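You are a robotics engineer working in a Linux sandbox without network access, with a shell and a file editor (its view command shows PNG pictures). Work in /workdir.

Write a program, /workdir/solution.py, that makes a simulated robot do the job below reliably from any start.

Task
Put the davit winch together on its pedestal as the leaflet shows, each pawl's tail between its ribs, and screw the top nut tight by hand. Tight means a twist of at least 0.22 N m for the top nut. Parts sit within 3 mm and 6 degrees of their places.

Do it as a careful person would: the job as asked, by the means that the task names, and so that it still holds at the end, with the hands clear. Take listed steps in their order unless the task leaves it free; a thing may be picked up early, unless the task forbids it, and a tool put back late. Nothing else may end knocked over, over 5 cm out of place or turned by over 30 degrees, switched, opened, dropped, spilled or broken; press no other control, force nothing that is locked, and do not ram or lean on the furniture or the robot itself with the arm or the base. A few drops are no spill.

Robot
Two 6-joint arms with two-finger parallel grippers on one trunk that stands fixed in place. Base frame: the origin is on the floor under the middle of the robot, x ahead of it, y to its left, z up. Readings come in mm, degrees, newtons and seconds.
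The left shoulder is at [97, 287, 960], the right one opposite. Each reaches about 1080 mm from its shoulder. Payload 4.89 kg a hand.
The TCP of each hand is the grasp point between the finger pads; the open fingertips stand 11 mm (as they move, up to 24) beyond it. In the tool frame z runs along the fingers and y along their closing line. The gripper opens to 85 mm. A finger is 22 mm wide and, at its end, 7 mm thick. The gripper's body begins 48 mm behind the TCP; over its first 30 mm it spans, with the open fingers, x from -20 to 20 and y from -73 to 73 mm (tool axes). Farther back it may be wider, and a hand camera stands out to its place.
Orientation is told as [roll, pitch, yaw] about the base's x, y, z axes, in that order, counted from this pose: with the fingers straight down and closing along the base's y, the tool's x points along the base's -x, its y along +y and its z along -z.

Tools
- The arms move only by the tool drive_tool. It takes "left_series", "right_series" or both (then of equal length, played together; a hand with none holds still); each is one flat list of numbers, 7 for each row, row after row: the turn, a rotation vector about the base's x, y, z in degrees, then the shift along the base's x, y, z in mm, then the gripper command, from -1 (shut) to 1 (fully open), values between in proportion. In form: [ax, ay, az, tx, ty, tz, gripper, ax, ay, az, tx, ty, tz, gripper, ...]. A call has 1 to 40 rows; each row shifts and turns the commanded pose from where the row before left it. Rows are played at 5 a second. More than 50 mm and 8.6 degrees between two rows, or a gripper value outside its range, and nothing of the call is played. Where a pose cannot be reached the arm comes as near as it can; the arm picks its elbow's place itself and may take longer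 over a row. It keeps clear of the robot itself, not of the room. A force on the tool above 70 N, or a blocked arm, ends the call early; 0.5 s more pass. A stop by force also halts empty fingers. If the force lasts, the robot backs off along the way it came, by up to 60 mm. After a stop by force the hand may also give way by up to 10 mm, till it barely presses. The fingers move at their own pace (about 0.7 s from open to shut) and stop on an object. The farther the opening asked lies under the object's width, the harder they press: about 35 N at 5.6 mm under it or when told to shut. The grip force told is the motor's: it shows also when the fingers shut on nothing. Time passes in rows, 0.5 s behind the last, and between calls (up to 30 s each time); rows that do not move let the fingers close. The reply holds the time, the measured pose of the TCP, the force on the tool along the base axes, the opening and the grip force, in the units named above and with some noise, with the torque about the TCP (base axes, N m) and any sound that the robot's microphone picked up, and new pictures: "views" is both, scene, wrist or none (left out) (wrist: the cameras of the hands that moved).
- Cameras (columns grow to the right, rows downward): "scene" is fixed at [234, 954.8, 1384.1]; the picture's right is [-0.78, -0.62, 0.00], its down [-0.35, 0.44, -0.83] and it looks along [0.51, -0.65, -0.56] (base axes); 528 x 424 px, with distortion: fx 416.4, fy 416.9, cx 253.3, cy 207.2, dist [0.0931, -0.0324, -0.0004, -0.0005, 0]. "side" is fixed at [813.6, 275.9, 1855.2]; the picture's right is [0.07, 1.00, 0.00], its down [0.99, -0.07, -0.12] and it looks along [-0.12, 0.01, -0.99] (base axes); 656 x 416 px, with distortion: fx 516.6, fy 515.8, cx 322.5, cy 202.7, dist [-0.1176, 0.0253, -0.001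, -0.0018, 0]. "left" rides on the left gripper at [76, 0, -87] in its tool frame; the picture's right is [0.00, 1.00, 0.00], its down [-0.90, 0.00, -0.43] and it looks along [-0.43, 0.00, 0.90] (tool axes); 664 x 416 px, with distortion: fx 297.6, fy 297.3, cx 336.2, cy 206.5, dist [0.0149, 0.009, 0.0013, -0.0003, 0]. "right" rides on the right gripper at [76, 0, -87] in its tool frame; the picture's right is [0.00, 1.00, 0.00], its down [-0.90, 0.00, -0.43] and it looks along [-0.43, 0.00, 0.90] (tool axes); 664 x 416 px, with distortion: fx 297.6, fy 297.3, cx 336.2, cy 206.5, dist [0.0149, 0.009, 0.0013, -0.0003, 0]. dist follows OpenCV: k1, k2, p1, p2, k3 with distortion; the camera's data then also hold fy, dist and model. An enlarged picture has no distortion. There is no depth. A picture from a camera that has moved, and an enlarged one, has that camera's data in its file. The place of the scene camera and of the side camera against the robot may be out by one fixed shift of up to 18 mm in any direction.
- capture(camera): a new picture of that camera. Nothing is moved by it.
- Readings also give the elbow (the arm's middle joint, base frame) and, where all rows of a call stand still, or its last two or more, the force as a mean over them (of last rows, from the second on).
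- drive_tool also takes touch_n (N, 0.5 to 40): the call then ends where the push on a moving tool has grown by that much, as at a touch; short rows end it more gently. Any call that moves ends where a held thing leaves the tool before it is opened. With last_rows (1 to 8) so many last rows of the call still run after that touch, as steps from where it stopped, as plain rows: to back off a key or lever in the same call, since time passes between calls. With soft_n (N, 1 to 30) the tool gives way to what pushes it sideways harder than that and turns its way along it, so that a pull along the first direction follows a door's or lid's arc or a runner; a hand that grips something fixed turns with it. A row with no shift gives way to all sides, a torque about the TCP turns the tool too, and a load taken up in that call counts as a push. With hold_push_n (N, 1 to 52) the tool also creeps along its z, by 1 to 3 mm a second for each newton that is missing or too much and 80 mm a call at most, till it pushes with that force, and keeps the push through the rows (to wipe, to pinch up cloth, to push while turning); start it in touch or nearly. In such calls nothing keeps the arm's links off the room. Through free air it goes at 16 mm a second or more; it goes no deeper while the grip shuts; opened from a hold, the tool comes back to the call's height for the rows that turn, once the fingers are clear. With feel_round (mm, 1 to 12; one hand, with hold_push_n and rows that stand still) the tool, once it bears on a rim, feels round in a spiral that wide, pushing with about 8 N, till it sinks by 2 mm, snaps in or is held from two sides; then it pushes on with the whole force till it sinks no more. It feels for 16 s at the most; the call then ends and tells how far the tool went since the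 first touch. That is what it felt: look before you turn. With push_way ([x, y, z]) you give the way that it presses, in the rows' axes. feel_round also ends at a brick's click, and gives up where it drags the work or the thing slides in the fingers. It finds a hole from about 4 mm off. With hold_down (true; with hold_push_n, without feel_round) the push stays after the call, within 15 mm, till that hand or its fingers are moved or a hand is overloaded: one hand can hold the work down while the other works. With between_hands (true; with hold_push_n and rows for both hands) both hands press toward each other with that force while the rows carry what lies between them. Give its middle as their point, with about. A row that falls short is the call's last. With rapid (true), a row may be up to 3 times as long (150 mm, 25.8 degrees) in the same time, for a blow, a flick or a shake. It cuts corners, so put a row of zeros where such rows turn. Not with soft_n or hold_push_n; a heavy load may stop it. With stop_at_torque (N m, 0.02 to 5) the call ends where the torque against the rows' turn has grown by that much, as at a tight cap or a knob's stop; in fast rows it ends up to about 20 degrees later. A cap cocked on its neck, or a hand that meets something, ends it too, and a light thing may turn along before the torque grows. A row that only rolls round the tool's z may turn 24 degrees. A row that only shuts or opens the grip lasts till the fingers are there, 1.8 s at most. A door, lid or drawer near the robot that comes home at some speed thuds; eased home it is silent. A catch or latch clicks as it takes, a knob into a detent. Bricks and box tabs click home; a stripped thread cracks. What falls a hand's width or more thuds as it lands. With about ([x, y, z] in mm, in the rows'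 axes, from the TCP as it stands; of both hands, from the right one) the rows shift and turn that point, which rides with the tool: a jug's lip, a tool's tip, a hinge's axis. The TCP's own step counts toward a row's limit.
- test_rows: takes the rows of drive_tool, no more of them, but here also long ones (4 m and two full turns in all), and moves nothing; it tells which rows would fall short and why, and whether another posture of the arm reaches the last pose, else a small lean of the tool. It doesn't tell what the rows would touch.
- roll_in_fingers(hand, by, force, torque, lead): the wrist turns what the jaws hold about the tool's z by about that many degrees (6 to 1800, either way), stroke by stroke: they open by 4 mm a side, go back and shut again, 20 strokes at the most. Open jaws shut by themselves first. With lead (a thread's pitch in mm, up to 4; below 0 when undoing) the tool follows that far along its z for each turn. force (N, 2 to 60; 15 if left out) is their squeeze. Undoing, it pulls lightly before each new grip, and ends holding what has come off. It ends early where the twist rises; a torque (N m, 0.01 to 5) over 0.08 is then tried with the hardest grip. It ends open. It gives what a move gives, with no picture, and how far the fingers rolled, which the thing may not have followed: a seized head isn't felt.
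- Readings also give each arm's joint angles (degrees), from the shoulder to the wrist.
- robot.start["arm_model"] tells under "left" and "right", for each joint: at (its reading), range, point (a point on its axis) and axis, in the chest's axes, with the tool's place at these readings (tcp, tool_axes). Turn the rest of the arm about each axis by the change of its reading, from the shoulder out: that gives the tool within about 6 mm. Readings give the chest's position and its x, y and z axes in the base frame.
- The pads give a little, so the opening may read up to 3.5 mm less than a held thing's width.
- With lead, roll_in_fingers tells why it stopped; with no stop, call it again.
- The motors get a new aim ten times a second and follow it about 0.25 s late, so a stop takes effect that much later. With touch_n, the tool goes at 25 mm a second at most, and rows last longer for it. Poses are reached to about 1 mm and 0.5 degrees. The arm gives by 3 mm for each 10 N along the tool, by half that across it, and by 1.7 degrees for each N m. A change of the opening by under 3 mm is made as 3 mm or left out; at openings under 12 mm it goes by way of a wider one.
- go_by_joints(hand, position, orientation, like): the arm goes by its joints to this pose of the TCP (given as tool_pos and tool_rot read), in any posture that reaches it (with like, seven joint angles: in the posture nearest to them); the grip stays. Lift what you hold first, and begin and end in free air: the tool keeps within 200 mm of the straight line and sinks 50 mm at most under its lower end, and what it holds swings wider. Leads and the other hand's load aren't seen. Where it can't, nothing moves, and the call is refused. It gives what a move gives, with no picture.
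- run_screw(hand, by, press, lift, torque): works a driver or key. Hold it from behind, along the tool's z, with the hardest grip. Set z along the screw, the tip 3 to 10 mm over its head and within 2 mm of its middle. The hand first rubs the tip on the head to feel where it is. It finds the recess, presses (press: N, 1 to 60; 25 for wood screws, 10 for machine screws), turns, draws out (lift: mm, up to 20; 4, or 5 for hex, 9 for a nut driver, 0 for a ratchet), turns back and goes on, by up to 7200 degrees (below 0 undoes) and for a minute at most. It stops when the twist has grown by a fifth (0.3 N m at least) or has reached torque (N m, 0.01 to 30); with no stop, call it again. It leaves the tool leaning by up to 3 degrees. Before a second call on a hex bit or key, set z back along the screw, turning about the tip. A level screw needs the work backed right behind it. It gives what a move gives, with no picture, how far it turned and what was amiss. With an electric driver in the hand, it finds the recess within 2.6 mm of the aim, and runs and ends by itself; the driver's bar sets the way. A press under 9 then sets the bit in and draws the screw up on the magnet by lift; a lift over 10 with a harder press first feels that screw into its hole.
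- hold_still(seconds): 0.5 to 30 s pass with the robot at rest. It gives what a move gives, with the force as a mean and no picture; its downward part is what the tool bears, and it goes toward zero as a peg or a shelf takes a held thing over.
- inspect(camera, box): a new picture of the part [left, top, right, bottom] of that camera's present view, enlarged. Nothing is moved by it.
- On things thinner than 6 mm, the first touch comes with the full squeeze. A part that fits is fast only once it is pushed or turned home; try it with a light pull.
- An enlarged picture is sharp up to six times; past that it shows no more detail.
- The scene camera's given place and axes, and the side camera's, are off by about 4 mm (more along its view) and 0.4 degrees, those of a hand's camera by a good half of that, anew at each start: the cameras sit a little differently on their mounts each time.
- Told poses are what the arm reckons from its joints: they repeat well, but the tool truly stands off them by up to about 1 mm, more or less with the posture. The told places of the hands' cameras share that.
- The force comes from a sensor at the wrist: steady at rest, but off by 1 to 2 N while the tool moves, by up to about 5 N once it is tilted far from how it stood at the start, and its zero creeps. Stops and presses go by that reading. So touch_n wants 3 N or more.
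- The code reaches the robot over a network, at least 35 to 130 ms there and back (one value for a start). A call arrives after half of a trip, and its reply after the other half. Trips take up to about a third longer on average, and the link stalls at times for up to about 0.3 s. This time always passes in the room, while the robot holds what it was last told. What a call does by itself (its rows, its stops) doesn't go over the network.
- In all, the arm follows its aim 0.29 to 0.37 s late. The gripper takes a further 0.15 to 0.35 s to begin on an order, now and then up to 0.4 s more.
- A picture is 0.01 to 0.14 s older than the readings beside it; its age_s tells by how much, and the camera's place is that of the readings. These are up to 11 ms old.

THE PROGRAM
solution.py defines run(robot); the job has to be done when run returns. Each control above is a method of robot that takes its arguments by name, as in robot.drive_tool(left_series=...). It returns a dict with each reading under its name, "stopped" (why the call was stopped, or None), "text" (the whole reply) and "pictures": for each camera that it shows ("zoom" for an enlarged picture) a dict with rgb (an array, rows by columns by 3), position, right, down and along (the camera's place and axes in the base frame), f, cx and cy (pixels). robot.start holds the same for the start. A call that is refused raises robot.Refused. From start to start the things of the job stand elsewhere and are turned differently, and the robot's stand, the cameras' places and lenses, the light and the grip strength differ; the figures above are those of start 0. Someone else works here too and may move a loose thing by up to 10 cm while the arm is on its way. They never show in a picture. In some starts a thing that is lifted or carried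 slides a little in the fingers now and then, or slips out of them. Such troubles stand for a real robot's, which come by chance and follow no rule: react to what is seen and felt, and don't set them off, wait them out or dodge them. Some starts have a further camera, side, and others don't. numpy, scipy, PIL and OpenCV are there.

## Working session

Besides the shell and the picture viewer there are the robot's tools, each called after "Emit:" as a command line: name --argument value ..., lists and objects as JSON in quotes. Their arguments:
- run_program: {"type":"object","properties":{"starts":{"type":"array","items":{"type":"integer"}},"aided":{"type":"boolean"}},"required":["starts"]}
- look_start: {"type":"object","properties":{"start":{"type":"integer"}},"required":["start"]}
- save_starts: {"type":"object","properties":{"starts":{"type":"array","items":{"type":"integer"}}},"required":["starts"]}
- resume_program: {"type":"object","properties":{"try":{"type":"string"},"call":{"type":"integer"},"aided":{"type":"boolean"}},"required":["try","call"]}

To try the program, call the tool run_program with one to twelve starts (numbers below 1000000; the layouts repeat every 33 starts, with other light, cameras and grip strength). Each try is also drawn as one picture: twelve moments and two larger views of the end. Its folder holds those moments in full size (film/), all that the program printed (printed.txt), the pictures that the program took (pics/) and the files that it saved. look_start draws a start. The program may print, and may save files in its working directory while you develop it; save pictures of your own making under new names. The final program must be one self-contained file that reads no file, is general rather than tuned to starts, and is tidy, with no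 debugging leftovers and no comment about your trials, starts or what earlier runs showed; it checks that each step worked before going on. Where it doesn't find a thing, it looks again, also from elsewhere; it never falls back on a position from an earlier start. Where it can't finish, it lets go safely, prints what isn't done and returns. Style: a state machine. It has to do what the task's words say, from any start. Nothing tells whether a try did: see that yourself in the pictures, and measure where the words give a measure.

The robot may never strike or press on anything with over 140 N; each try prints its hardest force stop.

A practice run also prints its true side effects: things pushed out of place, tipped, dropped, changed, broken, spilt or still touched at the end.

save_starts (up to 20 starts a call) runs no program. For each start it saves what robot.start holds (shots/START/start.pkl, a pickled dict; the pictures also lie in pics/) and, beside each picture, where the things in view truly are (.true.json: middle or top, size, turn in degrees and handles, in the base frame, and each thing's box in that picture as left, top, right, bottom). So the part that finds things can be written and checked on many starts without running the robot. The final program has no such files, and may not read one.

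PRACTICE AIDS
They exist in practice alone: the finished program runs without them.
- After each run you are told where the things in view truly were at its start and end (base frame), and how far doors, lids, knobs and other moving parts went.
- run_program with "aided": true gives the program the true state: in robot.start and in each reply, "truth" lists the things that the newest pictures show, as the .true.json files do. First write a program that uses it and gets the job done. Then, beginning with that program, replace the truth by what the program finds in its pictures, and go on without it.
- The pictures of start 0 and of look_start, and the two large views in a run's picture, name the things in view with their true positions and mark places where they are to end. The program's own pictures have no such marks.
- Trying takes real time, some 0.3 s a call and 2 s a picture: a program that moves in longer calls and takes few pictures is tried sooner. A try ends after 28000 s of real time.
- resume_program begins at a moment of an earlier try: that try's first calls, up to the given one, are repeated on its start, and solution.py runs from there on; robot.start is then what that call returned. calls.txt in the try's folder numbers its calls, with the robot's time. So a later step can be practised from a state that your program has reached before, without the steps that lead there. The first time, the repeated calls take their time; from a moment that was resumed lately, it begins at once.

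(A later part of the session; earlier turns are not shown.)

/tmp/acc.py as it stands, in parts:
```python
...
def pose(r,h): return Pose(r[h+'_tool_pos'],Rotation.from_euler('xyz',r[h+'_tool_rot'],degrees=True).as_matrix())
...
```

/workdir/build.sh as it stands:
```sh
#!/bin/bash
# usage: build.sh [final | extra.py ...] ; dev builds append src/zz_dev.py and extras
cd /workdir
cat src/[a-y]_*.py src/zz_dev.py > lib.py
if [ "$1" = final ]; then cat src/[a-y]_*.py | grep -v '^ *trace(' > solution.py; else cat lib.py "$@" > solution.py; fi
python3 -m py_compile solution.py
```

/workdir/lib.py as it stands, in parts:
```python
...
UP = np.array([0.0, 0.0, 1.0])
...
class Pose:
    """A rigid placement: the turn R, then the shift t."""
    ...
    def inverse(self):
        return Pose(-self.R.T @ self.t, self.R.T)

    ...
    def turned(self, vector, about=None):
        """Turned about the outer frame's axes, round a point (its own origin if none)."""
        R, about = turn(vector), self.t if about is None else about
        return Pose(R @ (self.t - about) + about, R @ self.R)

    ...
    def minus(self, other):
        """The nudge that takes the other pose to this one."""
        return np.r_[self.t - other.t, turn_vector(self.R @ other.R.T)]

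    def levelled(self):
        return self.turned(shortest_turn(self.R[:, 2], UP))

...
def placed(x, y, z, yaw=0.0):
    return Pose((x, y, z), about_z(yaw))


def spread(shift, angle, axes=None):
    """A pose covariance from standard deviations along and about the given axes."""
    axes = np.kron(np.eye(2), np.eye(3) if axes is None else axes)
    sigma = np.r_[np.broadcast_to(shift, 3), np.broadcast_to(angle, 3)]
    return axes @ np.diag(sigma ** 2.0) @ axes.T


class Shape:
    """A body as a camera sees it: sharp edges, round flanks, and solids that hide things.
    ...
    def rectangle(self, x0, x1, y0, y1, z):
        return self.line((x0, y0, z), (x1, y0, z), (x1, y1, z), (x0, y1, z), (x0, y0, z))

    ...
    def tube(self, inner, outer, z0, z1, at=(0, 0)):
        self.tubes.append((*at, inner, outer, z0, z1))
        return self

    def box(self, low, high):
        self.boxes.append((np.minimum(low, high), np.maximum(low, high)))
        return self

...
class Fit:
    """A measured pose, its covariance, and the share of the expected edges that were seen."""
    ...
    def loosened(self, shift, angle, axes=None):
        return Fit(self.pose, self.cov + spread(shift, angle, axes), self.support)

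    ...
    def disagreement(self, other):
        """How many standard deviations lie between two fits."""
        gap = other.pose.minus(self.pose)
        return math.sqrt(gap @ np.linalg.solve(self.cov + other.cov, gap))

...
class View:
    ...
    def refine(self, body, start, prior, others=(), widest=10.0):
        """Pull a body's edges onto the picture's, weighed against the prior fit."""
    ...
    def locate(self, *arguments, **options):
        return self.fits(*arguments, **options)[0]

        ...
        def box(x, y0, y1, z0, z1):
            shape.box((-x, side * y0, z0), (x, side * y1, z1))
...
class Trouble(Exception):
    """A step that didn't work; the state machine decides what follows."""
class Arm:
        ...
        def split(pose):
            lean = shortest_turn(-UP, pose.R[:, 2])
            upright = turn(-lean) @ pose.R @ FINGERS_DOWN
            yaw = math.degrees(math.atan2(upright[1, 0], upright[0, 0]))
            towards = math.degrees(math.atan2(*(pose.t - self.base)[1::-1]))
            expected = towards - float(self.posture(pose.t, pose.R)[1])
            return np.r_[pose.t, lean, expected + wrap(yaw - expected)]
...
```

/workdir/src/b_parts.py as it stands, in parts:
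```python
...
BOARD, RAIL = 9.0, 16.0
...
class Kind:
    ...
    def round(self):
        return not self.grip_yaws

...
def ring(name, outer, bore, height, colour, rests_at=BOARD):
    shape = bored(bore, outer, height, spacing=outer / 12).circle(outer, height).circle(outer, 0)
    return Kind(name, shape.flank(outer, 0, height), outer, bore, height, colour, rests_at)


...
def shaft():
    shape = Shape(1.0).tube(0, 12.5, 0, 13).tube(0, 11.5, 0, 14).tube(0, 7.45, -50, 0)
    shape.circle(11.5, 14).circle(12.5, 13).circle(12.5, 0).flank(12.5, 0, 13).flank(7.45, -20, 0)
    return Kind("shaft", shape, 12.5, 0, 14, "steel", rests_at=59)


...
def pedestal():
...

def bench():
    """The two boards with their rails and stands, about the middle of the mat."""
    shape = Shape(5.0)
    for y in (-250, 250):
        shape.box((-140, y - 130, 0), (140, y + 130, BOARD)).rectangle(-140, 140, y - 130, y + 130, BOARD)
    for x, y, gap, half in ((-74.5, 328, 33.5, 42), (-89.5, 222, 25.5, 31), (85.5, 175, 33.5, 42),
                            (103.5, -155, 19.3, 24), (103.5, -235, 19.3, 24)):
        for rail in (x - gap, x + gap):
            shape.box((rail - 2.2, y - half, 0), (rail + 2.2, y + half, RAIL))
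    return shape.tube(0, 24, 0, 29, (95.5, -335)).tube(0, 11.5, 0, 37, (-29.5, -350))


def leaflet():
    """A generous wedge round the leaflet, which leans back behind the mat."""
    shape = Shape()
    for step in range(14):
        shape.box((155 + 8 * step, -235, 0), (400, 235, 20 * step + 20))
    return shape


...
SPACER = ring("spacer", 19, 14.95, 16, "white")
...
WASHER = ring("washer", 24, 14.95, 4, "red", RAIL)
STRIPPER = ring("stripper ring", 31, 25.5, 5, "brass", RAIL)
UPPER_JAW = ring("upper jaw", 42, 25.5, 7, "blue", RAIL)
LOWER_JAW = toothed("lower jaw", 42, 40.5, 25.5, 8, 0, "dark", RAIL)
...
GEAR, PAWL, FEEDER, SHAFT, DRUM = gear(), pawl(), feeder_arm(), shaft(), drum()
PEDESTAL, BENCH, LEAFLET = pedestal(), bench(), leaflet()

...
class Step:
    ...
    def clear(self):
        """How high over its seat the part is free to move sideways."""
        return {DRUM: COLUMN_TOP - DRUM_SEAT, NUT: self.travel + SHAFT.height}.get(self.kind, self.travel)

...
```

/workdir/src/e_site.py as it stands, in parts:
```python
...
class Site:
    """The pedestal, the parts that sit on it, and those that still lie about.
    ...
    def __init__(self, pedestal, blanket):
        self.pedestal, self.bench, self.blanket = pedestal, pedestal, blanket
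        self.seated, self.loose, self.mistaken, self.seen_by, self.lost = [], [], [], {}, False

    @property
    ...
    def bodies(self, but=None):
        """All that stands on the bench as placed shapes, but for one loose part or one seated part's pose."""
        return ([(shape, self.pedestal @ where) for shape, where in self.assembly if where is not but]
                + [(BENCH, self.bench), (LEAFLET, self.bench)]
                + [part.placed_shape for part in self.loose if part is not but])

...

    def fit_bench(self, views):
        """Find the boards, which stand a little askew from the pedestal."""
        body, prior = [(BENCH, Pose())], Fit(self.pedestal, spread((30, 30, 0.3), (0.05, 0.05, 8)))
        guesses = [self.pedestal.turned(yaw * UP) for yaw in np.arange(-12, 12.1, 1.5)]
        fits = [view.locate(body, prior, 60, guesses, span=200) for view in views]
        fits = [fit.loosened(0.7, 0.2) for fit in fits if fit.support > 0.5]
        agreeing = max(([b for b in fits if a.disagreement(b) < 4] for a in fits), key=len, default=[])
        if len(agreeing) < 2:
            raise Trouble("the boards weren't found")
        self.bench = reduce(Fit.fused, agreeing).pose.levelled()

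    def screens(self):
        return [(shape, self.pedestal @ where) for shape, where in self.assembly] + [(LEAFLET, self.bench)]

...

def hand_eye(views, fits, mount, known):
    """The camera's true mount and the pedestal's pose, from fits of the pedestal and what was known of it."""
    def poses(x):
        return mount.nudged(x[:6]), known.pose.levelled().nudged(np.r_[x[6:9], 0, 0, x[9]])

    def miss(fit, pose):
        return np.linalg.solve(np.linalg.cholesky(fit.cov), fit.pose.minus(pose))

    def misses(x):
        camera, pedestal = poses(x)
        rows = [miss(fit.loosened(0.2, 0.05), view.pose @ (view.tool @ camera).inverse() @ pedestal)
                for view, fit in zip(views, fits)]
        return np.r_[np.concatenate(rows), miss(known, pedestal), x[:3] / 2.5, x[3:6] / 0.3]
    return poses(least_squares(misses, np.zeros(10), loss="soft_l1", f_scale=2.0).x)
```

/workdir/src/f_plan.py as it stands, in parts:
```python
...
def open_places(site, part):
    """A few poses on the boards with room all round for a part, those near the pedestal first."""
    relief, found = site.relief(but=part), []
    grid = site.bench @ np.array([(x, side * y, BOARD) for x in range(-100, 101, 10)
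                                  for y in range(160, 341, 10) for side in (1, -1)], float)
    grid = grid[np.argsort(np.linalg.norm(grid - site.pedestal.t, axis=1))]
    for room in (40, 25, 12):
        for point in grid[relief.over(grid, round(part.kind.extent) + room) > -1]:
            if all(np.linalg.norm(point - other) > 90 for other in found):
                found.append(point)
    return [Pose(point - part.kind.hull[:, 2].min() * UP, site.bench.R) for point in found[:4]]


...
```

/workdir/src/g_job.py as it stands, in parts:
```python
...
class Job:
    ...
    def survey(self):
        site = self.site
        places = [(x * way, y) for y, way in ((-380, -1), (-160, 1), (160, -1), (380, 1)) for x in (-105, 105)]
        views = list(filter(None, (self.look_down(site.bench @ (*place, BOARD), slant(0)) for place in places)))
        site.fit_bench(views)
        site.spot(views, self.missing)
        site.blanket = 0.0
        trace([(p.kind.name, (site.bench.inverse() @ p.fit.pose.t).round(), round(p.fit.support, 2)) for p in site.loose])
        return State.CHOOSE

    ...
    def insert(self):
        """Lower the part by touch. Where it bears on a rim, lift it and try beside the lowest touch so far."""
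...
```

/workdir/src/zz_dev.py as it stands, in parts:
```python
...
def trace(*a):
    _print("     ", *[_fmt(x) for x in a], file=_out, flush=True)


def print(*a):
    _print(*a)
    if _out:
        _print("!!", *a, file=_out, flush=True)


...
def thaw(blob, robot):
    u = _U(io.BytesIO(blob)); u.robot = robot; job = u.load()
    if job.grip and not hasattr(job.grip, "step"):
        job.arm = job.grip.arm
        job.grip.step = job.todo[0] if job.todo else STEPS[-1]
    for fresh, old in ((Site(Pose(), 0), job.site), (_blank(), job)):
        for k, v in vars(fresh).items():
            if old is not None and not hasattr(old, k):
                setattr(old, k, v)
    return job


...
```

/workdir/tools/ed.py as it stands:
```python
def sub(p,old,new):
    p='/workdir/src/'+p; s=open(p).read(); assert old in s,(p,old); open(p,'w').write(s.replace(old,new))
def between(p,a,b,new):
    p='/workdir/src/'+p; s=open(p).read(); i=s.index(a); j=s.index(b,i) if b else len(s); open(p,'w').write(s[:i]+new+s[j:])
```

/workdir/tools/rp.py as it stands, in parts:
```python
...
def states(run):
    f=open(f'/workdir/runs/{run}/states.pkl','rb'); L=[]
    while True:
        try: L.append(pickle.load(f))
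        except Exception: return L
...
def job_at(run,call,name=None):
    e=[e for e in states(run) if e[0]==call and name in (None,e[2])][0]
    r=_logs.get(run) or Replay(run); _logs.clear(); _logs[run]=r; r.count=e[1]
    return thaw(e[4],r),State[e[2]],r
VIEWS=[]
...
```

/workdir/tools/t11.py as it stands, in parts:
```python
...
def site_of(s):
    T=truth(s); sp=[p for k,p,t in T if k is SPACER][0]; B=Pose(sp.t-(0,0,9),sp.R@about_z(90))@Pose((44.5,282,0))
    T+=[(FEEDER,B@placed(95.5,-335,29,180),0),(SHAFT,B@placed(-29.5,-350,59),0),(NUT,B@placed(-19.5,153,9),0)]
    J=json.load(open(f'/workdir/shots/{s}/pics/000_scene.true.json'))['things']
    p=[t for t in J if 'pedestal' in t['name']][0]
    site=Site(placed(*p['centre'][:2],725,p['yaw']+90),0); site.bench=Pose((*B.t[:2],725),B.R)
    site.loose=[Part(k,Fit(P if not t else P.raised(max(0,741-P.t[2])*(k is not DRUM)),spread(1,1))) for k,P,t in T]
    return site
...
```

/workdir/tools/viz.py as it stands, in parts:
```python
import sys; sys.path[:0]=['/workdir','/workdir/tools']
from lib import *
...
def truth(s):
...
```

```bash
cd /workdir; cat src/d_robot.py; cat tools/tr.sh; cat tools/resume.py
```

```text
# --------------------------------------------------------------------- hands and their arms

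FULL_OPENING = 85.2
PAD_HALF_WIDTH = 11.0


def fingertip(opening):
    """How far the fingertips stand beyond the TCP; they swing on 57.5 mm links."""
    return math.sqrt(57.5 ** 2 - (opening / 2 - 5.5) ** 2) - 33.0


@lru_cache(maxsize=None)
def finger_shape(opening):
    """The fingers, their linkage and the palm as boxes in the tool frame."""
    shape, half, tip = Shape(), opening / 2, fingertip(opening)
    elbow = np.array([58 + opening / 15, -64 - opening / 3.6])
    for side in (1, -1):
        def box(x, y0, y1, z0, z1):
            shape.box((-x, side * y0, z0), (x, side * y1, z1))
        box(PAD_HALF_WIDTH, half, half + 7.5, tip - 38, tip)
        box(10, half + 7, half + 14, tip - 44, tip - 6)
        box(15, half + 1, half + 31, tip - 54, tip - 38)
        box(14, 30, elbow[0] + 6, -95, elbow[1] + 12)
        for x, a, b in ((19.5, (13, -77), (half + 7.5, tip - 44)), (14, elbow, (half + 25, tip - 48))):
            for y, z in np.linspace(a, b, 6)[:-1]:
                box(x, y - 6.5, y + 6.5, z - 6.5, z + 6.5)
    return shape.box((-15, -25, -100), (15, 25, -49)).box((-15, -41, -100), (15, 41, -62))


def cladding(boxes, gap):
    """Points all over the faces of some boxes."""
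    points = []
    for low, high in boxes:
        grid = np.stack(np.meshgrid(*(np.linspace(a, b, int((b - a) / gap) + 2)
                                      for a, b in zip(low, high))), -1).reshape(-1, 3)
        points.append(grid[((grid == low) | (grid == high)).any(1)])
    return np.vstack(points).astype(np.float32)


@lru_cache(maxsize=None)
def hand_points(opening):
    """Points on the pads, and points on the rest of the hand with its camera, in the tool frame."""
    boxes = finger_shape(opening).boxes + (
        Shape().box((-38, -38, -200), (38, 38, -100)).box((-56, -16, -122), (-30, 16, -82))
        .box((63, -13, -116), (97, 13, -81)).box((38, -6, -128), (70, 6, -100))).boxes
    front = fingertip(opening) - 10
    return (cladding([box for box in boxes if box[1][2] > front], 5.5),
            cladding([box for box in boxes if box[1][2] <= front], 14.0))


def hand_turn(yaw, lean):
    """The tool's axes for a lean about its closing line; a positive one puts the camera on top."""
    return about_z(yaw) @ about_y(lean) @ FINGERS_DOWN


def turn_between(a, b):
    """The angle between orientations, for any number of them at once."""
    return np.degrees(np.arccos(np.clip(((a * b).sum((-1, -2)) - 1) / 2, -1, 1)))


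class Trouble(Exception):
    """A step that didn't work; the state machine decides what follows."""


class Arm:
    """One arm with its hand and camera: what it can reach, its moves and its pictures."""

    def __init__(self, robot, name):
        self.robot, self.name, self.reply = robot, name, robot.start
        self.opening, self.calibrated = FULL_OPENING, False
        picture = robot.start["pictures"][name]
        self.lens = View(picture)
        self.mount = self.tool.inverse() @ self.lens.pose
        self.side = 1 if name == "left" else -1
        model = robot.start["arm_model"][name]
        chest = Pose(robot.start["chest position"], np.array(robot.start["chest axes"]).T)
        base, shoulder, _, elbow, wrist, knuckle, _ = chest @ np.array(model["point"])
        tcp, across = chest @ model["tcp"], chest.R @ model["axis"][1]
        roll_axis = chest.R @ model["axis"][5]

        def in_plane(v):
            return float(np.linalg.norm(v - (v @ across) * across))
        self.base = np.r_[base[:2], shoulder[2]]
        self.links = in_plane(elbow - shoulder), in_plane(wrist - elbow)
        self.sideways = float((tcp - base) @ across)
        self.wrist_offset = abs((tcp - knuckle) @ roll_axis)
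        self.tool_length = abs((tcp - knuckle) @ self.tool.R[:, 2])

    def reading(self, key):
        return self.reply[f"{self.name}_{key}"]

    @property
    def tool(self):
        R = Rotation.from_euler("xyz", self.reading("tool_rot"), degrees=True).as_matrix()
        return Pose(self.reading("tool_pos"), R @ FINGERS_DOWN)

    @property
    def width(self):
        return self.reading("gripper_width")

    @property
    def roll(self):
        """The wrist's roll; it grows as the hand, seen from above, turns clockwise."""
        return float(self.posture(self.tool.t, self.tool.R)[1])

    def posture(self, t, R):
        """For tool poses: the arm's spare reach, the wrist's roll, and points along its links."""
        forward = R[..., 2]
        centre = t - self.tool_length * forward
        flat = centre - self.base
        radius = np.hypot(flat[..., 0], flat[..., 1])
        swing = np.arctan2(flat[..., 1], flat[..., 0]) - np.arcsin(np.clip(self.sideways / radius, -1, 1))
        across = np.stack([-np.sin(swing), np.cos(swing), 0 * swing], -1)
        outward = unit(np.cross(forward, across))
        knuckle = centre - self.wrist_offset * outward
        wrist = knuckle - self.sideways * across
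        stretch = np.linalg.norm(wrist - self.base, axis=-1)
        spare = np.minimum(sum(self.links) - stretch, stretch - 230)
        spare = np.where(np.abs((forward * across).sum(-1)) > 0.85, -100.0, spare)
        roll = np.degrees(np.arctan2((R[..., 1] * outward).sum(-1), -(R[..., 0] * outward).sum(-1)))
        forearm = wrist + 0.15 * (self.base - wrist)
        return spare, roll, np.stack([centre, knuckle, (knuckle + wrist) / 2, wrist, forearm], -2)

    def reaches(self, t, R, spare_reach=8.0, spare_roll=10.0):
        spare, roll, _ = self.posture(t, R)
        return (spare > spare_reach) & (np.abs(roll) < 175 - spare_roll)

    def effort(self, start, t, R):
        """The turn that it takes to get from one pose to others, within the wrist's range."""
        roll = self.posture(t, R)[1] - self.posture(start.t, start.R)[1]
        return np.hypot(roll, angle_between(R[..., 2], start.R[:, 2]))

    def swing(self, a, b):
        """Poses along a straight move, turning the way round that the wrist's range allows."""
        def split(pose):
            lean = shortest_turn(-UP, pose.R[:, 2])
            upright = turn(-lean) @ pose.R @ FINGERS_DOWN
            yaw = math.degrees(math.atan2(upright[1, 0], upright[0, 0]))
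            towards = math.degrees(math.atan2(*(pose.t - self.base)[1::-1]))
            expected = towards - float(self.posture(pose.t, pose.R)[1])
            return np.r_[pose.t, lean, expected + wrap(yaw - expected)]
        a, b = split(a), split(b)
        change = b - a
        rows = max(np.linalg.norm(change[:3]) / 35, (np.linalg.norm(change[3:6]) + abs(change[6])) / 8)
        return [Pose(s[:3], turn(s[3:6]) @ about_z(s[6]) @ FINGERS_DOWN)
                for s in np.linspace(a, b, int(rows) + 2)]

    def drive(self, poses, **options):
        """Play the poses as rows; the reason for an early end, or None."""
        return self.play([after.minus(before) for before, after in zip([self.tool, *poses], poses)], **options)

    def play(self, steps, **options):
        rows = [[*step[3:], *step[:3], self.opening / FULL_OPENING * 2 - 1] for step in steps]
        for first in range(0, len(rows), 40):
            series = [round(float(value), 4) for row in rows[first:first + 40] for value in row]
            self.reply = self.robot.drive_tool(**{f"{self.name}_series": series}, **options)
            if self.reply["stopped"]:
                return self.reply["stopped"]
        return None

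    def rows(self, legs):
        """Poses row by row along straight legs, each a goal and a speed."""
        poses = [self.tool]
        for goal, speed in legs:
            start, change = poses[-1], goal.minus(poses[-1])
            rows = int(max(np.linalg.norm(change[:3]) * 5 / speed, np.linalg.norm(change[3:]) / 8.4)) + 1
            poses += [start.nudged(change * (k + 1) / rows) for k in range(rows)]
        return poses[1:]

    def move(self, *goals, speed=225):
        """Go through the goals in straight lines and come to rest at the last."""
        stopped = self.drive(self.rows((goal, speed) for goal in goals) + [goals[-1]])
        if stopped:
            raise Trouble(f"the {self.name} arm was stopped: {stopped}")

    def settle(self, goal, within, point=(0, 0, 0)):
        """Bring a point of the tool to where a goal near by has it.

        The arm ends each move a random fraction of a millimetre off and ignores smaller steps,
        so it hops up and down again until the readings are close enough.
        """
        for attempt in range(16):
            miss, aim = goal @ point - self.tool @ point, goal
            if turn_between(goal.R, self.tool.R) < 0.5:
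                if math.hypot(*miss[:2]) < within + 0.015 * attempt and abs(miss[2]) < 1:
                    return
                aim = self.tool.shifted(miss * (0.6 if attempt else 1))
            self.move(*([aim.raised(4)] if miss[2] > -3 else []), aim, speed=80)

    def creep(self, *legs, touch=5.0):
        """Go along some legs until the tool touches something; True if it did."""
        return bool(self.drive(self.rows(legs), touch_n=touch))

    def upright(self, point, roll):
        """The tool pose at a point with the fingers straight down and the wrist at a roll."""
        return Pose(point, about_z(self.posture(point, FINGERS_DOWN)[1] - roll) @ FINGERS_DOWN)

    def screw(self, roll, speed, **options):
        """Turn the upright hand to a roll of the wrist, along the thread; True if it was stopped early."""
        rows = int(abs(roll - self.roll) * 5 / speed) + 1
        angle = (self.roll - roll) / rows
        return bool(self.play([(0, 0, PITCH * angle / 360, 0, 0, angle)] * rows + [np.zeros(6)], **options))

    def set_opening(self, opening):
        if opening != self.opening:
            self.opening = opening
            self.drive([self.tool] * 3)

    def photograph(self, points, screens=()):
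        """An enlarged picture that just takes in the given points."""
        camera = self.tool @ self.mount
        self.lens.pose = camera
        uv = self.lens.project(np.asarray(points, float))
        middle, size = (uv.min(0) + uv.max(0)) / 2, self.lens.size
        half = size / 2 * np.clip((np.ptp(uv, axis=0) / size).max(), 1 / 6, 1)
        middle = np.clip(middle, half, size - half)
        box = np.rint(np.r_[middle - half, middle + half]).astype(int).tolist()
        picture = self.robot.inspect(camera=self.name, box=box)["pictures"]["zoom"]
        view = View(picture, camera, [(finger_shape(round(self.width)), self.tool), *screens])
        view.tool, view.hand = self.tool, self.name
        return view


#!/bin/bash
# usage: tr.sh RUN [from-pattern] : condensed trace
sed -n "/${2:-.}/,\$p" /workdir/runs/$1/trace.txt | grep -v "CHOOSE\|RELEASE\|APPROACH\|INSPECT [a-z]\|GRASP [a-z]\|INSERT [a-z]\|VERIFY [a-z]\|width\|^      ((\|      seat" | sed 's/stopped in row.*/stop/; s/ noise.*//; s/  */ /g' | cut -c1-120
# usage: resume.py RUN:CALL[:STATE] ... -> writes /tmp/resume.py (append with ./build.sh /tmp/resume.py)
import sys,pickle,zlib,base64
def entries(path):
    f=open(path,'rb')
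    while True:
        try: yield pickle.load(f)
        except Exception: return
out=[]
for spec in sys.argv[1:]:
    run,call,*name=spec.split(':')
    hit=next(e for e in entries(f'/workdir/runs/{run}/states.pkl') if e[0]==int(call) and (not name or e[2]==name[0]))
    log=list(entries(f'/workdir/runs/{run}/log.pkl'))[:hit[1]+1]
    r=next(r for _,_,r in log[::-1] if not isinstance(r,str) and 'left_tool_pos' in r)
    print(hit[:4],r['t'])
    out.append((r['t'],(hit[0],hit[2],base64.b64encode(zlib.compress(hit[4])).decode())))
open('/tmp/resume.py','w').write(f'\nRESUME = {out!r}\n')
```

```bash
cd /workdir; python3 - <<'EOF'
import sys; sys.path.insert(0,'tools')
from ed import *
between('b_parts.py','def bench():','def leaflet():','''def board(cradles):
    """A board about its middle, with a pair of rails for each thin ring."""
    shape = Shape(4.0).box((-140, -130, 0), (140, 130, BOARD)).rectangle(-140, 140, -130, 130, BOARD)
    for x, y, gap, half in cradles:
        for rail in (x - gap, x + gap):
            shape.box((rail - 2.2, y - half, 0), (rail + 2.2, y + half, RAIL))
    return shape


''')
sub('b_parts.py','PEDESTAL, BENCH, LEAFLET = pedestal(), bench(), leaflet()','''PEDESTAL, LEAFLET = pedestal(), leaflet()
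# The left board, and the right one with the stands of the feeder arm and the shaft.
BOARDS = (board([(-74.5, 78, 33.5, 42), (-89.5, -28, 25.5, 31), (85.5, -75, 33.5, 42)]),
          board([(103.5, 95, 19.3, 24), (103.5, 15, 19.3, 24)]).tube(0, 24, 0, 29, (95.5, -85)).tube(0, 11.5, 0, 37, (-29.5, -100)))
BOARD_PLACES = (placed(0, 250, 0), placed(0, -250, 0))''')
sub('e_site.py','''        self.pedestal, self.bench, self.blanket = pedestal, pedestal, blanket
''','''        self.pedestal, self.bench, self.blanket = pedestal, pedestal, blanket
        self.boards = [pedestal @ place for place in BOARD_PLACES]
''')
sub('e_site.py','''                + [(BENCH, self.bench), (LEAFLET, self.bench)]
''','''                + [*zip(BOARDS, self.boards), (LEAFLET, self.bench)]
''')
between('e_site.py','    def fit_bench(self, views):','    def screens(self):','''    def fit_boards(self, views):
        """Find the boards. Each stands a little askew; the bench's frame lies between them."""
        boards = []
        for shape, place in zip(BOARDS, BOARD_PLACES):
            prior = Fit(self.pedestal @ place, spread((40, 30, 0.3), (0.05, 0.05, 8)))
            guesses = [prior.pose.turned(yaw * UP) for yaw in np.arange(-12, 12.1, 1.5)]
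            near = sorted(views, key=lambda view: np.linalg.norm(view.pose.t - prior.pose.t))[:4]
            fits = [view.locate([(shape, Pose())], prior, 80, guesses, span=200) for view in near]
            trace([(fit.support, fit.pose.minus(prior.pose)[[0, 1, 5]]) for fit in fits])
            fits = [fit.loosened(0.7, 0.2) for fit in fits if fit.support > 0.5]
            agreeing = max(([b for b in fits if a.disagreement(b) < 4] for a in fits), key=len, default=[])
            if len(agreeing) < 2:
                raise Trouble("a board wasn't found")
            boards.append(reduce(Fit.fused, agreeing).pose.levelled())
        left, right = self.boards = boards
        across = left.t - right.t
        self.bench = placed(*(left.t + right.t) / 2, -math.degrees(math.atan2(across[0], across[1])))

''')
sub('g_job.py','site.fit_bench(views)','site.fit_boards(views)')
sub('f_plan.py','''    grid = site.bench @ np.array([(x, side * y, BOARD) for x in range(-100, 101, 10)
                                  for y in range(160, 341, 10) for side in (1, -1)], float)
''','''    grid = np.array([(x, y, BOARD) for x in range(-100, 101, 10) for y in range(-90, 91, 10)], float)
    grid = np.vstack([where @ grid for where in site.boards])
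''')
sub('zz_dev.py','''    for fresh, old in''','''    if job.site and not hasattr(job.site, "boards"):
        job.site.boards = [job.site.bench @ place for place in BOARD_PLACES]
    for fresh, old in''')
EOF
sed -i 's/site.bench=Pose((\*B.t\[:2\],725),B.R)/site.bench=Pose((*B.t[:2],725),B.R); site.boards=[site.bench@p for p in BOARD_PLACES]/' tools/t11.py
./build.sh; ls runs | tail -40
cat > tools/boards.py <<'EOF'
import sys,time; sys.path.insert(0,'/workdir/tools')
from rp import *
import glob,os
for run in sys.argv[1:]:
    run=os.path.basename(run); S=states(run); e=[e for e in S if e[2]=='SURVEY'][0]
    job,st,r=job_at(run,e[0],'SURVEY'); VIEWS.clear()
    Site.spot=lambda *a,**k: None
    try:
        job.survey()
    except Exception as ex: print(run,'FAIL',repr(ex)); continue
    T=truth(int(run.split('start')[1]))
    L,R=job.site.boards
    out=[]
    for k,p,t in T:
        B=L if (job.site.bench.inverse()@p.t)[1]>0 else R
        if k in (SPACER,LOWER_JAW,UPPER_JAW,STRIPPER,WASHER): out.append((k.name[:3],(B.inverse()@p.t)[:2].round(1).tolist()))
    print(run,'L',(job.site.bench.inverse()@L).t[:2].round(1),round((job.site.bench.inverse()@L).yaw,1),'R',round((job.site.bench.inverse()@R).yaw,1),sorted(out))
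EOF
cat tools/viz.py | head -60; nproc
```

```text
023_start3
023_start5
024_start1
025_start1
026_start1
027_start1
028_start1
029_start1
030_start1
031_start1
032_start1
033_start10
033_start17
033_start2
033_start20
033_start21
033_start28
033_start32
033_start4
033_start6
033_start7
033_start8
033_start9
034_start37
034_start41
034_start44
034_start45
034_start46
034_start47
034_start48
034_start49
034_start51
034_start52
034_start55
034_start56
035_start70
035_start74
035_start77
035_start78
036_start70
import sys; sys.path[:0]=['/workdir','/workdir/tools']
from lib import *
import pickle,glob,time,json
from mont import start,tile
def draw(view,items,text=''):
    im=view.image.clip(0,255).astype(np.uint8)[:,:,::-1].copy()
    cols=[(0,255,0),(255,0,255),(0,255,255),(255,255,0)]
    for i,(body,pose,*others) in enumerate(items):
        e=view.visible(body,pose,*others)
        for u,v in view.project(pose@e[:,:3]): cv2.circle(im,(int(round(u*16)),int(round(v*16))),14,cols[i%4],-1,cv2.LINE_AA,4)
    for k,t in enumerate(text.split('\n')):
        cv2.putText(im,t,(4,18+20*k),0,0.6,(0,0,0),3); cv2.putText(im,t,(4,18+20*k),0,0.6,(0,255,255),1)
    return im
def load(f): return pickle.load(open(f,'rb'))
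def unpack(reply):
    if isinstance(reply,str): return reply
    out=dict(reply); out['pictures']={}
    for k,p in reply['pictures'].items():
        q=dict(p); q['rgb']=cv2.imdecode(np.frombuffer(q.pop('png'),np.uint8),1); out['pictures'][k]=q
    return out
def readlog(run):
    f=open(glob.glob(f'/workdir/runs/{run}*/log.pkl')[0] if '_' not in run else f'/workdir/runs/{run}/log.pkl','rb'); L=[]
    while True:
        try: n,k,r=pickle.load(f)
        except Exception: return L
        L.append((n,k,unpack(r)))
class Diverged(BaseException): pass
class Replay:
    class Refused(Exception): pass
    def __init__(s,run): s.log=readlog(run); s.start=s.log[0][2]; s.count=0
    def __getattr__(s,name):
        if name.startswith('_'): raise AttributeError(name)
        def call(**kw):
            s.count+=1
            if s.count>=len(s.log) or s.log[s.count][0]!=name: raise Diverged(f'{s.count} {name}')
            r=s.log[s.count][2]
            if isinstance(r,str): raise s.Refused(r)
            return r
        return call
KINDS={'gear bush':BUSH,'winch gear':GEAR,'winch pawl':PAWL,'roller bearing':BEARING,'thrust washer':WASHER,'bearing spacer':SPACER,'winch drum':DRUM,'lower jaw':LOWER_JAW,'stripper ring':STRIPPER,'upper jaw':UPPER_JAW}
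def truth(s):
    T={}
    for f in glob.glob(f'/workdir/shots/{s%33}/pics/*.true.json'):
        for t in json.load(open(f))['things']: T[(t['name'],tuple(t['centre']))]=t
    out=[]
    for t in T.values():
        if t['name'] in KINDS:
            k=KINDS[t['name']]; P=placed(*t['centre'],t['yaw'])
            off=(-7,0,-6.5) if k is PAWL else (0,0,25.5) if k is DRUM else (0,0,-k.height/2)
            out.append((k,P@Pose(off),t['tilt']))
    return out
2
```

```bash
cd /workdir; time python3 tools/boards.py runs/035_* runs/033_* 2>&1 | cut -c1-260
```

```text
      ((0.91 [ 2.84 12.37  2.08]) (0.73 [ 2.18 12.49  2.11]) (0.63 [-54.25  12.5    2.16]) (0.96 [ 2.12 12.02  2.13]))
      ((0.99 [21.55 10.69  3.71]) (0.96 [21.16 10.24  3.7 ]) (0.99 [21.5  10.9   3.79]) (0.98 [21.38 10.54  3.76]))
      ()
035_start70 L [  0.  250.7] -0.1 R 1.6 [('low', [84.7, -74.8]), ('spa', [-45.3, -32.4]), ('str', [-136.4, -63.1]), ('upp', [-75.5, 78.0]), ('was', [103.0, 14.6]), ('was', [103.2, 94.6])]
      ((1.00 [-4.65 12.03 -0.74]) (0.93 [-4.97 11.8  -0.78]) (0.77 [-4.19 11.79 -0.76]) (0.77 [-4.76 11.77 -0.8 ]))
      ((0.99 [-11.15  11.9   -0.91]) (0.99 [-11.09  11.12  -0.85]) (0.99 [-10.97  12.04  -0.87]) (0.99 [-10.83  11.59  -0.81]))
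      ()
035_start74 L [ -0.  250.1] -0.0 R -0.1 [('low', [101.3, -2.1]), ('spa', [-44.7, -32.1]), ('str', [-75.7, -13.2]), ('upp', [-74.8, 77.8]), ('was', [103.0, 95.2]), ('was', [103.2, 15.2])]
      ((0.61 [-2.15  5.92  4.08]) (0.74 [-1.4   5.7   4.11]) (0.73 [-1.62  5.38  4.11]) (0.86 [-5.42  5.38  3.88]))
      ((0.96 [34.77  4.48  4.15]) (0.90 [34.86  4.75  4.13]) (0.96 [35.22  4.86  4.15]) (0.86 [31.25  4.6   4.17]))
      ()
035_start77 L [  0.  249.8] -0.2 R -0.1 [('low', [85.6, -74.0]), ('spa', [-44.1, -31.9]), ('str', [-112.7, -10.8]), ('upp', [-75.0, 78.4]), ('was', [103.6, 95.5]), ('was', [103.8, 15.5])]
      ((0.87 [-10.79  10.82  -4.78]) (0.90 [-10.94  10.99  -4.63]) (0.99 [-10.72  10.7   -4.66]) (1.00 [-10.33  10.48  -4.73]))
      ((1.00 [-51.01   9.63  -4.66]) (0.95 [-50.76   9.57  -4.62]) (1.00 [-50.76   9.84  -4.68]) (0.95 [-50.49   9.66  -4.67]))
      ()
035_start78 L [  0.  249.7] -0.1 R -0.1 [('low', [85.1, -74.6]), ('spa', [-44.9, -32.3]), ('str', [-90.0, -30.0]), ('upp', [-75.3, 78.1]), ('was', [103.0, 94.9]), ('was', [103.1, 14.9])]
      ((0.83 [62.85 -1.5  -8.3 ]) (0.65 [63.04 -1.49 -8.26]) (0.84 [25.37 -1.26 -8.24]) (0.71 [57.56 -1.57 -8.63]))
      ((0.90 [-8.78 -6.8  -8.24]) (1.00 [-9.35 -8.1  -8.33]) (0.96 [-9.48 -7.57 -8.33]) (0.98 [-9.3  -7.67 -8.35]))
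      ()
033_start10 L [  0.  250.4] 0.0 R -0.0 [('low', [85.0, -76.6]), ('spa', [-45.5, -32.8]), ('str', [-139.1, -102.3]), ('upp', [-68.7, 105.6]), ('was', [102.5, 14.1]), ('was', [102.6, 94.1])]
      ((0.73 [-13.3 -10.7   3.3]) (0.79 [-12.7  -11.09   3.28]) (0.66 [-16.73  -7.4    3.24]) (0.96 [-12.74 -11.4    3.29]))
      ((0.92 [ 17.54 -11.99   3.41]) (0.99 [ 17.12 -11.35   3.45]) (0.92 [ 17.17 -11.     3.44]) (0.94 [ 17.16 -12.13   3.42]))
      ()
033_start17 L [  0.  249.8] -0.2 R -0.0 [('low', [85.3, -74.8]), ('spa', [-44.8, -32.4]), ('str', [-110.7, -57.4]), ('upp', [-44.1, 70.8]), ('was', [103.1, 14.7]), ('was', [103.1, 94.7])]
      ((0.69 [60.51  4.3  -8.37]) (0.91 [60.98  4.41 -8.28]) (0.77 [ 0.52  4.11 -8.34]) (0.92 [23.2   4.35 -8.31]))
      ((0.97 [-11.45  -1.05  -8.34]) (0.91 [-11.07  -1.7   -8.35]) (1.00 [-11.24  -0.51  -8.3 ]) (0.92 [-46.65  -0.89  -8.34]))
      ()
033_start2 L [  0.  250.1] -0.0 R -0.0 [('low', [85.1, -75.3]), ('spa', [-45.0, -32.1]), ('str', [-140.9, -33.4]), ('upp', [-65.9, 88.7]), ('was', [102.9, 95.0]), ('was', [103.0, 15.0])]
      ((0.72 [ 5.17 -6.04  2.31]) (0.93 [ 4.78 -6.78  2.31]) (0.96 [ 4.87 -6.44  2.36]) (0.93 [ 1.96 -2.94  2.22]))
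      ((0.96 [ 20.06 -21.64   2.41]) (0.94 [ 19.57 -21.61   2.39]) (0.96 [ 19.88 -21.44   2.32]) (0.98 [ 19.97 -21.66   2.36]))
      ()
033_start20 L [  0.  249.9] -0.1 R -0.1 [('low', [84.9, -74.4]), ('spa', [-45.4, -31.6]), ('str', [-7.1, -18.0]), ('upp', [-75.2, 78.1]), ('was', [103.0, 95.8]), ('was', [103.1, 15.2])]
      ((0.94 [61.64  0.02 -5.4 ]) (0.99 [61.44  0.2  -5.45]) (0.56 [61.69  3.64 -5.46]) (0.72 [23.89  3.93 -5.48]))
      ((0.91 [14.16 -2.32 -5.56]) (0.92 [14.08 -2.62 -5.51]) (0.99 [14.48 -2.38 -5.53]) (0.97 [14.9  -1.65 -5.51]))
      ()
033_start21 L [  0.  250.6] -0.0 R -0.1 [('low', [85.1, -75.7]), ('spa', [-45.1, -31.5]), ('str', [-89.9, -30.7]), ('upp', [-94.8, 99.3]), ('was', [102.7, 95.7]), ('was', [102.8, 15.7])]
      ((0.81 [ 12.93  14.63 -10.  ]) (0.95 [ 12.88  15.54 -10.01]) (0.96 [ 12.92  14.58 -10.09]) (0.78 [ 12.78  15.41 -10.05]))
      ((1.00 [-43.93 -53.23  -9.99]) (0.93 [-43.39 -52.66 -10.13]) (0.96 [-43.53 -52.97 -10.02]) (0.98 [-44.15 -53.05 -10.  ]))
      ()
033_start28 L [  0.  250.1] 0.1 R 0.1 [('low', [83.8, -75.4]), ('spa', [-45.9, -31.7]), ('str', [-133.2, -27.7]), ('upp', [7.6, 47.8]), ('was', [102.1, 94.7]), ('was', [102.7, 14.8])]
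      ((0.79 [23.82 -8.86 -5.43]) (0.99 [23.27 -9.2  -5.53]) (0.88 [19.98 -9.4  -5.53]) (0.79 [20.63 -8.8  -5.52]))
      ((0.97 [-23.17 -10.58  -5.44]) (0.99 [-23.42  -9.89  -5.39]) (0.96 [-23.23 -10.07  -5.38]) (0.99 [-23.76 -10.77  -5.41]))
      ()
033_start32 L [  0.  249.5] -0.3 R -0.2 [('low', [111.0, -51.6]), ('spa', [-45.1, -32.6]), ('str', [-114.0, -19.8]), ('upp', [-73.1, 78.3]), ('was', [102.9, 14.3]), ('was', [103.0, 94.3])]
      ((0.71 [ 1.99 12.43  2.14]) (0.93 [ 1.92 12.45  2.21]) (0.46 [-56.33  14.29   1.06]) (0.95 [ 1.76 12.44  2.19]))
      ((0.76 [21.18  9.15  3.8 ]) (0.89 [20.47 10.02  3.77]) (0.95 [17.66 10.22  3.76]) (0.93 [18.38  9.46  3.79]))
      ()
033_start4 L [  0.  251.2] 0.2 R 1.8 [('low', [84.8, -74.7]), ('spa', [-43.4, -31.2]), ('str', [-136.2, -62.8]), ('upp', [-75.3, 78.2]), ('was', [104.9, 15.7]), ('was', [105.1, 95.7])]
      ((0.70 [-29.53   8.15   6.02]) (0.82 [-29.92   7.98   6.1 ]) (0.72 [-29.28   8.09   5.95]) (0.96 [-29.68   7.98   5.97]))
      ((0.96 [22.25  3.83  5.99]) (0.92 [22.48  4.22  6.03]) (0.96 [21.92  4.78  5.97]) (0.90 [17.43  5.03  6.32]))
      ()
033_start6 L [  0.  250.5] 0.1 R 0.0 [('low', [85.3, -75.1]), ('spa', [-44.0, -31.1]), ('str', [-130.7, -71.2]), ('upp', [-74.7, 77.9]), ('was', [103.9, 15.9]), ('was', [103.9, 95.9])]
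      ((0.74 [-47.96  -5.42   6.96]) (0.68 [-48.29  -5.06   6.99]) (0.97 [-47.72  -5.62   6.89]) (0.70 [-47.87  -1.55   6.87]))
      ((0.93 [12.44 -9.21  6.94]) (0.91 [12.36 -8.93  6.89]) (0.93 [12.26 -9.28  6.96]) (0.90 [12.82 -9.36  6.91]))
      ()
033_start7 L [  0.  250.5] -0.0 R -0.0 [('low', [84.8, -75.9]), ('spa', [-44.9, -32.0]), ('str', [-148.2, -132.2]), ('upp', [-87.4, 30.9]), ('was', [103.0, 95.2]), ('was', [103.1, 15.2])]
      ((0.99 [-3.58 11.86 -0.91]) (0.90 [-3.44 11.93 -0.83]) (0.77 [-3.47 12.13 -0.92]) (0.75 [-3.14 12.28 -0.98]))
      ((0.99 [-11.65  11.47  -0.85]) (0.99 [-11.66  11.43  -0.94]) (0.99 [-11.8   11.89  -0.87]) (0.99 [-11.4   11.59  -0.89]))
      ()
033_start8 L [  0.  250.2] 0.0 R 0.1 [('low', [100.3, -2.3]), ('spa', [-45.3, -31.9]), ('str', [-76.7, -13.4]), ('upp', [-75.7, 77.6]), ('was', [102.7, 15.1]), ('was', [102.7, 95.1])]
      ((0.98 [ -1.69 -17.95  -2.88]) (0.94 [ -2.09 -17.79  -2.85]) (0.83 [ -1.57 -14.04  -3.1 ]) (0.98 [ -1.8  -17.57  -2.91]))
      ((1.00 [-27.23 -18.38  -2.8 ]) (0.95 [-27.11 -18.23  -3.04]) (0.99 [-27.51 -17.53  -2.99]) (0.98 [-27.31 -18.48  -2.93]))
      ()
033_start9 L [  0.  250.3] -0.0 R -0.0 [('low', [84.9, -75.7]), ('spa', [-45.2, -32.1]), ('str', [-147.1, -132.7]), ('upp', [-75.1, 77.3]), ('was', [102.8, 14.9]), ('was', [102.8, 94.9])]
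real	0m50.237s
user	1m9.323s
sys	0m1.244s
```

```bash
cd /workdir; python3 - <<'EOF'
import sys; sys.path.insert(0,'tools')
from ed import *
between('e_site.py','    def fit_boards(self, views):','    def screens(self):','''    def fit_boards(self, views):
        """Find the boards. Each stands a little askew; the bench's frame lies between them."""
        self.boards = [recognise_board(views, shape, self.pedestal @ place) for shape, place in zip(BOARDS, BOARD_PLACES)]
        left, right = (where.t for where in self.boards)
        self.bench = placed(*(left + right) / 2, -math.degrees(math.atan2(*(left - right)[:2])))

''')
sub('e_site.py','def hand_eye(','''def recognise_board(views, shape, guess):
    """A board's pose near a guess: of its fits in the nearest pictures, the one that they all bear out best."""
    body, prior = [(shape, Pose())], Fit(guess, spread((40, 30, 0.3), (0.05, 0.05, 8)))
    guesses = [guess.turned(yaw * UP) for yaw in np.arange(-12, 12.1, 1.5)]
    views = sorted(views, key=lambda view: np.linalg.norm(view.pose.t - guess.t))[:4]
    starts = [view.locate(body, prior, 80, guesses, span=200).pose for view in views]
    rounds = [[view.refine(body, start, prior, widest=4) for view in views] for start in starts]
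    trace([[fit.support for fit in fits] for fits in rounds])
    fits = [fit for fit in max(rounds, key=lambda fits: sum(fit.support for fit in fits)) if fit.support > 0.5]
    if len(fits) < 2:
        raise Trouble("a board wasn't found")
    return reduce(Fit.fused, [fit.loosened(0.7, 0.2) for fit in fits]).pose.levelled()


def hand_eye(''')
EOF
./build.sh; time python3 tools/boards.py runs/035_* runs/033_* 2>&1 | grep -v "^ *()" | cut -c1-200 | sed "s/('str[^)]*), //; s/('upp[^)]*), //"
```

```text
      ((0.91 0.73 0.76 0.96) (0.91 0.73 0.76 0.96) (0.51 0.52 0.63 0.76) (0.91 0.73 0.76 0.96))
      ((0.99 0.96 0.99 0.98) (0.99 0.96 0.99 0.98) (0.99 0.96 0.99 0.99) (0.99 0.96 0.99 0.98))
035_start70 L [ -0.  250.7] -0.1 R 1.6 [('low', [84.7, -74.9]), ('spa', [-45.3, -32.4]), ('was', [103.0, 14.6]), ('was', [103.2, 94.6])]
      ((1.00 0.93 0.77 0.77) (1.00 0.93 0.77 0.77) (1.00 0.93 0.77 0.77) (1.00 0.93 0.77 0.77))
      ((0.99 0.99 0.99 0.99) (0.99 0.99 0.99 0.99) (0.99 0.99 0.99 0.99) (0.99 0.99 0.99 0.99))
035_start74 L [  0.  250.1] -0.0 R -0.1 [('low', [101.3, -2.1]), ('spa', [-44.7, -32.1]), ('was', [103.0, 95.2]), ('was', [103.2, 15.2])]
      ((0.60 0.74 0.72 0.93) (0.60 0.74 0.73 0.93) (0.60 0.74 0.73 0.93) (0.61 0.40 0.65 0.86))
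      ((0.96 0.90 0.96 0.96) (0.96 0.90 0.96 0.96) (0.96 0.90 0.96 0.96) (0.84 0.68 0.74 0.86))
035_start77 L [  0.  249.8] -0.1 R -0.1 [('low', [84.5, -74.1]), ('spa', [-45.1, -31.9]), ('was', [102.7, 95.4]), ('was', [102.8, 15.4])]
      ((0.87 0.90 0.99 1.00) (0.87 0.90 0.99 1.00) (0.87 0.90 0.99 1.00) (0.87 0.90 0.99 1.00))
      ((1.00 0.95 1.00 0.95) (1.00 0.95 1.00 0.95) (1.00 0.95 1.00 0.95) (1.00 0.95 1.00 0.95))
035_start78 L [  0.  249.7] -0.1 R -0.1 [('low', [85.1, -74.6]), ('spa', [-44.9, -32.3]), ('was', [103.0, 94.9]), ('was', [103.1, 14.9])]
      ((0.83 0.64 0.93 0.81) (0.83 0.65 0.93 0.81) (0.44 0.33 0.84 0.75) (0.55 0.35 0.84 0.71))
      ((0.90 1.00 0.96 0.98) (0.90 1.00 0.96 0.98) (0.90 1.00 0.96 0.98) (0.90 1.00 0.96 0.98))
033_start10 L [  0.  250.4] 0.1 R 0.0 [('low', [84.7, -76.8]), ('spa', [-45.5, -32.8]), ('was', [102.5, 14.1]), ('was', [102.6, 94.1])]
      ((0.72 0.79 0.70 0.96) (0.72 0.79 0.70 0.96) (0.49 0.28 0.66 0.51) (0.72 0.79 0.70 0.96))
      ((0.92 0.99 0.91 0.94) (0.92 0.99 0.92 0.94) (0.92 0.99 0.92 0.94) (0.92 0.99 0.92 0.94))
033_start17 L [  0.  249.8] -0.1 R -0.0 [('low', [85.3, -74.8]), ('spa', [-44.8, -32.4]), ('was', [103.1, 94.7]), ('was', [103.2, 14.7])]
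      ((0.69 0.91 0.87 0.92) (0.69 0.91 0.87 0.92) (0.45 0.55 0.77 0.85) (0.44 0.47 0.83 0.92))
      ((0.97 0.91 1.00 0.91) (0.97 0.91 1.00 0.91) (0.97 0.91 1.00 0.91) (0.48 0.78 0.48 0.92))
033_start2 L [  0. 250.] -0.0 R -0.1 [('low', [85.0, -75.2]), ('spa', [-45.2, -32.1]), ('was', [102.8, 14.9]), ('was', [102.8, 94.9])]
      ((0.72 0.93 0.96 0.96) (0.72 0.93 0.96 0.96) (0.72 0.93 0.96 0.96) (0.47 0.72 0.66 0.93))
      ((0.96 0.94 0.96 0.98) (0.96 0.94 0.96 0.98) (0.96 0.94 0.96 0.98) (0.96 0.94 0.96 0.98))
033_start20 L [  0.  249.9] -0.1 R -0.1 [('low', [85.0, -74.5]), ('spa', [-45.4, -31.6]), ('was', [103.0, 95.8]), ('was', [103.1, 15.2])]
      ((0.94 0.99 0.62 0.70) (0.94 0.99 0.62 0.70) (0.53 0.48 0.56 0.68) (0.10 0.41 0.30 0.72))
      ((0.91 0.92 0.99 0.97) (0.91 0.92 0.99 0.97) (0.91 0.92 0.99 0.97) (0.91 0.92 0.99 0.97))
033_start21 L [  0.  250.1] 0.0 R -0.1 [('low', [85.0, -74.7]), ('spa', [-45.1, -31.5]), ('was', [102.7, 95.7]), ('was', [102.8, 15.7])]
      ((0.81 0.95 0.96 0.78) (0.81 0.95 0.96 0.78) (0.80 0.95 0.96 0.78) (0.80 0.95 0.96 0.78))
      ((1.00 0.93 0.96 0.98) (1.00 0.93 0.96 0.98) (1.00 0.93 0.96 0.98) (1.00 0.93 0.96 0.98))
033_start28 L [  0.  250.1] 0.1 R 0.1 [('low', [83.8, -75.4]), ('spa', [-45.9, -31.7]), ('was', [102.1, 94.7]), ('was', [102.7, 14.8])]
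      ((0.79 0.99 0.92 0.94) (0.79 0.99 0.92 0.94) (0.56 0.72 0.88 0.81) (0.56 0.73 0.89 0.79))
      ((0.97 0.99 0.96 0.99) (0.97 0.99 0.96 0.99) (0.97 1.00 0.96 0.99) (0.97 1.00 0.96 0.99))
033_start32 L [ -0.  249.5] -0.1 R 0.0 [('low', [109.2, -51.6]), ('spa', [-45.1, -32.6]), ('was', [102.9, 14.3]), ('was', [103.0, 94.3])]
      ((0.71 0.93 0.74 0.95) (0.71 0.93 0.74 0.95) (0.33 0.50 0.46 0.35) (0.71 0.93 0.74 0.95))
      ((0.76 0.89 0.98 0.95) (0.76 0.89 0.99 0.95) (0.52 0.89 0.95 0.93) (0.78 0.89 0.95 0.93))
033_start4 L [ -0.  251.1] -0.1 R 1.5 [('low', [84.8, -74.7]), ('spa', [-45.5, -31.2]), ('was', [102.9, 15.7]), ('was', [103.0, 95.7])]
      ((0.70 0.82 0.72 0.96) (0.70 0.82 0.72 0.96) (0.69 0.82 0.72 0.96) (0.70 0.82 0.72 0.96))
      ((0.96 0.92 0.96 0.99) (0.96 0.91 0.96 0.99) (0.96 0.91 0.96 0.99) (0.73 0.72 0.75 0.90))
033_start6 L [  0.  250.4] 0.1 R 0.1 [('low', [85.3, -75.1]), ('spa', [-44.0, -31.3]), ('was', [104.0, 15.7]), ('was', [104.0, 95.7])]
      ((0.74 0.69 0.97 0.77) (0.74 0.68 0.97 0.77) (0.74 0.68 0.97 0.77) (0.44 0.68 0.65 0.70))
      ((0.93 0.91 0.93 0.90) (0.93 0.91 0.93 0.90) (0.93 0.91 0.93 0.90) (0.93 0.91 0.93 0.90))
033_start7 L [  0.  250.1] 0.0 R -0.0 [('low', [84.7, -75.0]), ('spa', [-44.9, -32.0]), ('was', [103.0, 95.2]), ('was', [103.1, 15.2])]
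      ((0.99 0.90 0.77 0.75) (0.99 0.90 0.77 0.75) (0.99 0.90 0.77 0.75) (0.99 0.90 0.77 0.75))
      ((0.99 0.99 0.99 0.99) (0.99 0.99 0.99 0.99) (0.99 0.99 0.99 0.99) (0.99 0.99 0.99 0.99))
033_start8 L [  0.  250.2] 0.0 R 0.1 [('low', [100.3, -2.3]), ('spa', [-45.3, -31.9]), ('was', [102.7, 15.1]), ('was', [102.7, 95.1])]
      ((0.98 0.94 0.88 0.98) (0.98 0.94 0.88 0.98) (0.90 0.66 0.82 0.97) (0.98 0.94 0.88 0.98))
      ((1.00 0.95 0.99 0.98) (1.00 0.95 0.99 0.98) (1.00 0.95 0.99 0.98) (1.00 0.95 0.99 0.98))
033_start9 L [  0.  249.9] 0.1 R -0.0 [('low', [84.8, -74.9]), ('spa', [-45.2, -32.1]), ('was', [102.8, 14.9]), ('was', [102.8, 94.9])]
real	0m49.855s
user	1m9.583s
sys	0m0.664s
```

```bash
cd /workdir; python3 - <<'EOF'
import sys; sys.path.insert(0,'tools')
from ed import *
between('b_parts.py','BOARDS = (board(','BOARD_PLACES','''BOARDS = (board([(-75, 78, 33.5, 42), (-90, -30, 25.5, 31), (85, -75, 33.5, 42)]),
          board([(103, 95, 19.3, 24), (103, 15, 19.3, 24)]).tube(0, 24, 0, 29, (95, -85)).tube(0, 11.5, 0, 37, (-30, -100)))
''')
sub('e_site.py','''    trace([[fit.support for fit in fits] for fits in rounds])
''','')
EOF
./build.sh
```

```text
(no output)
```

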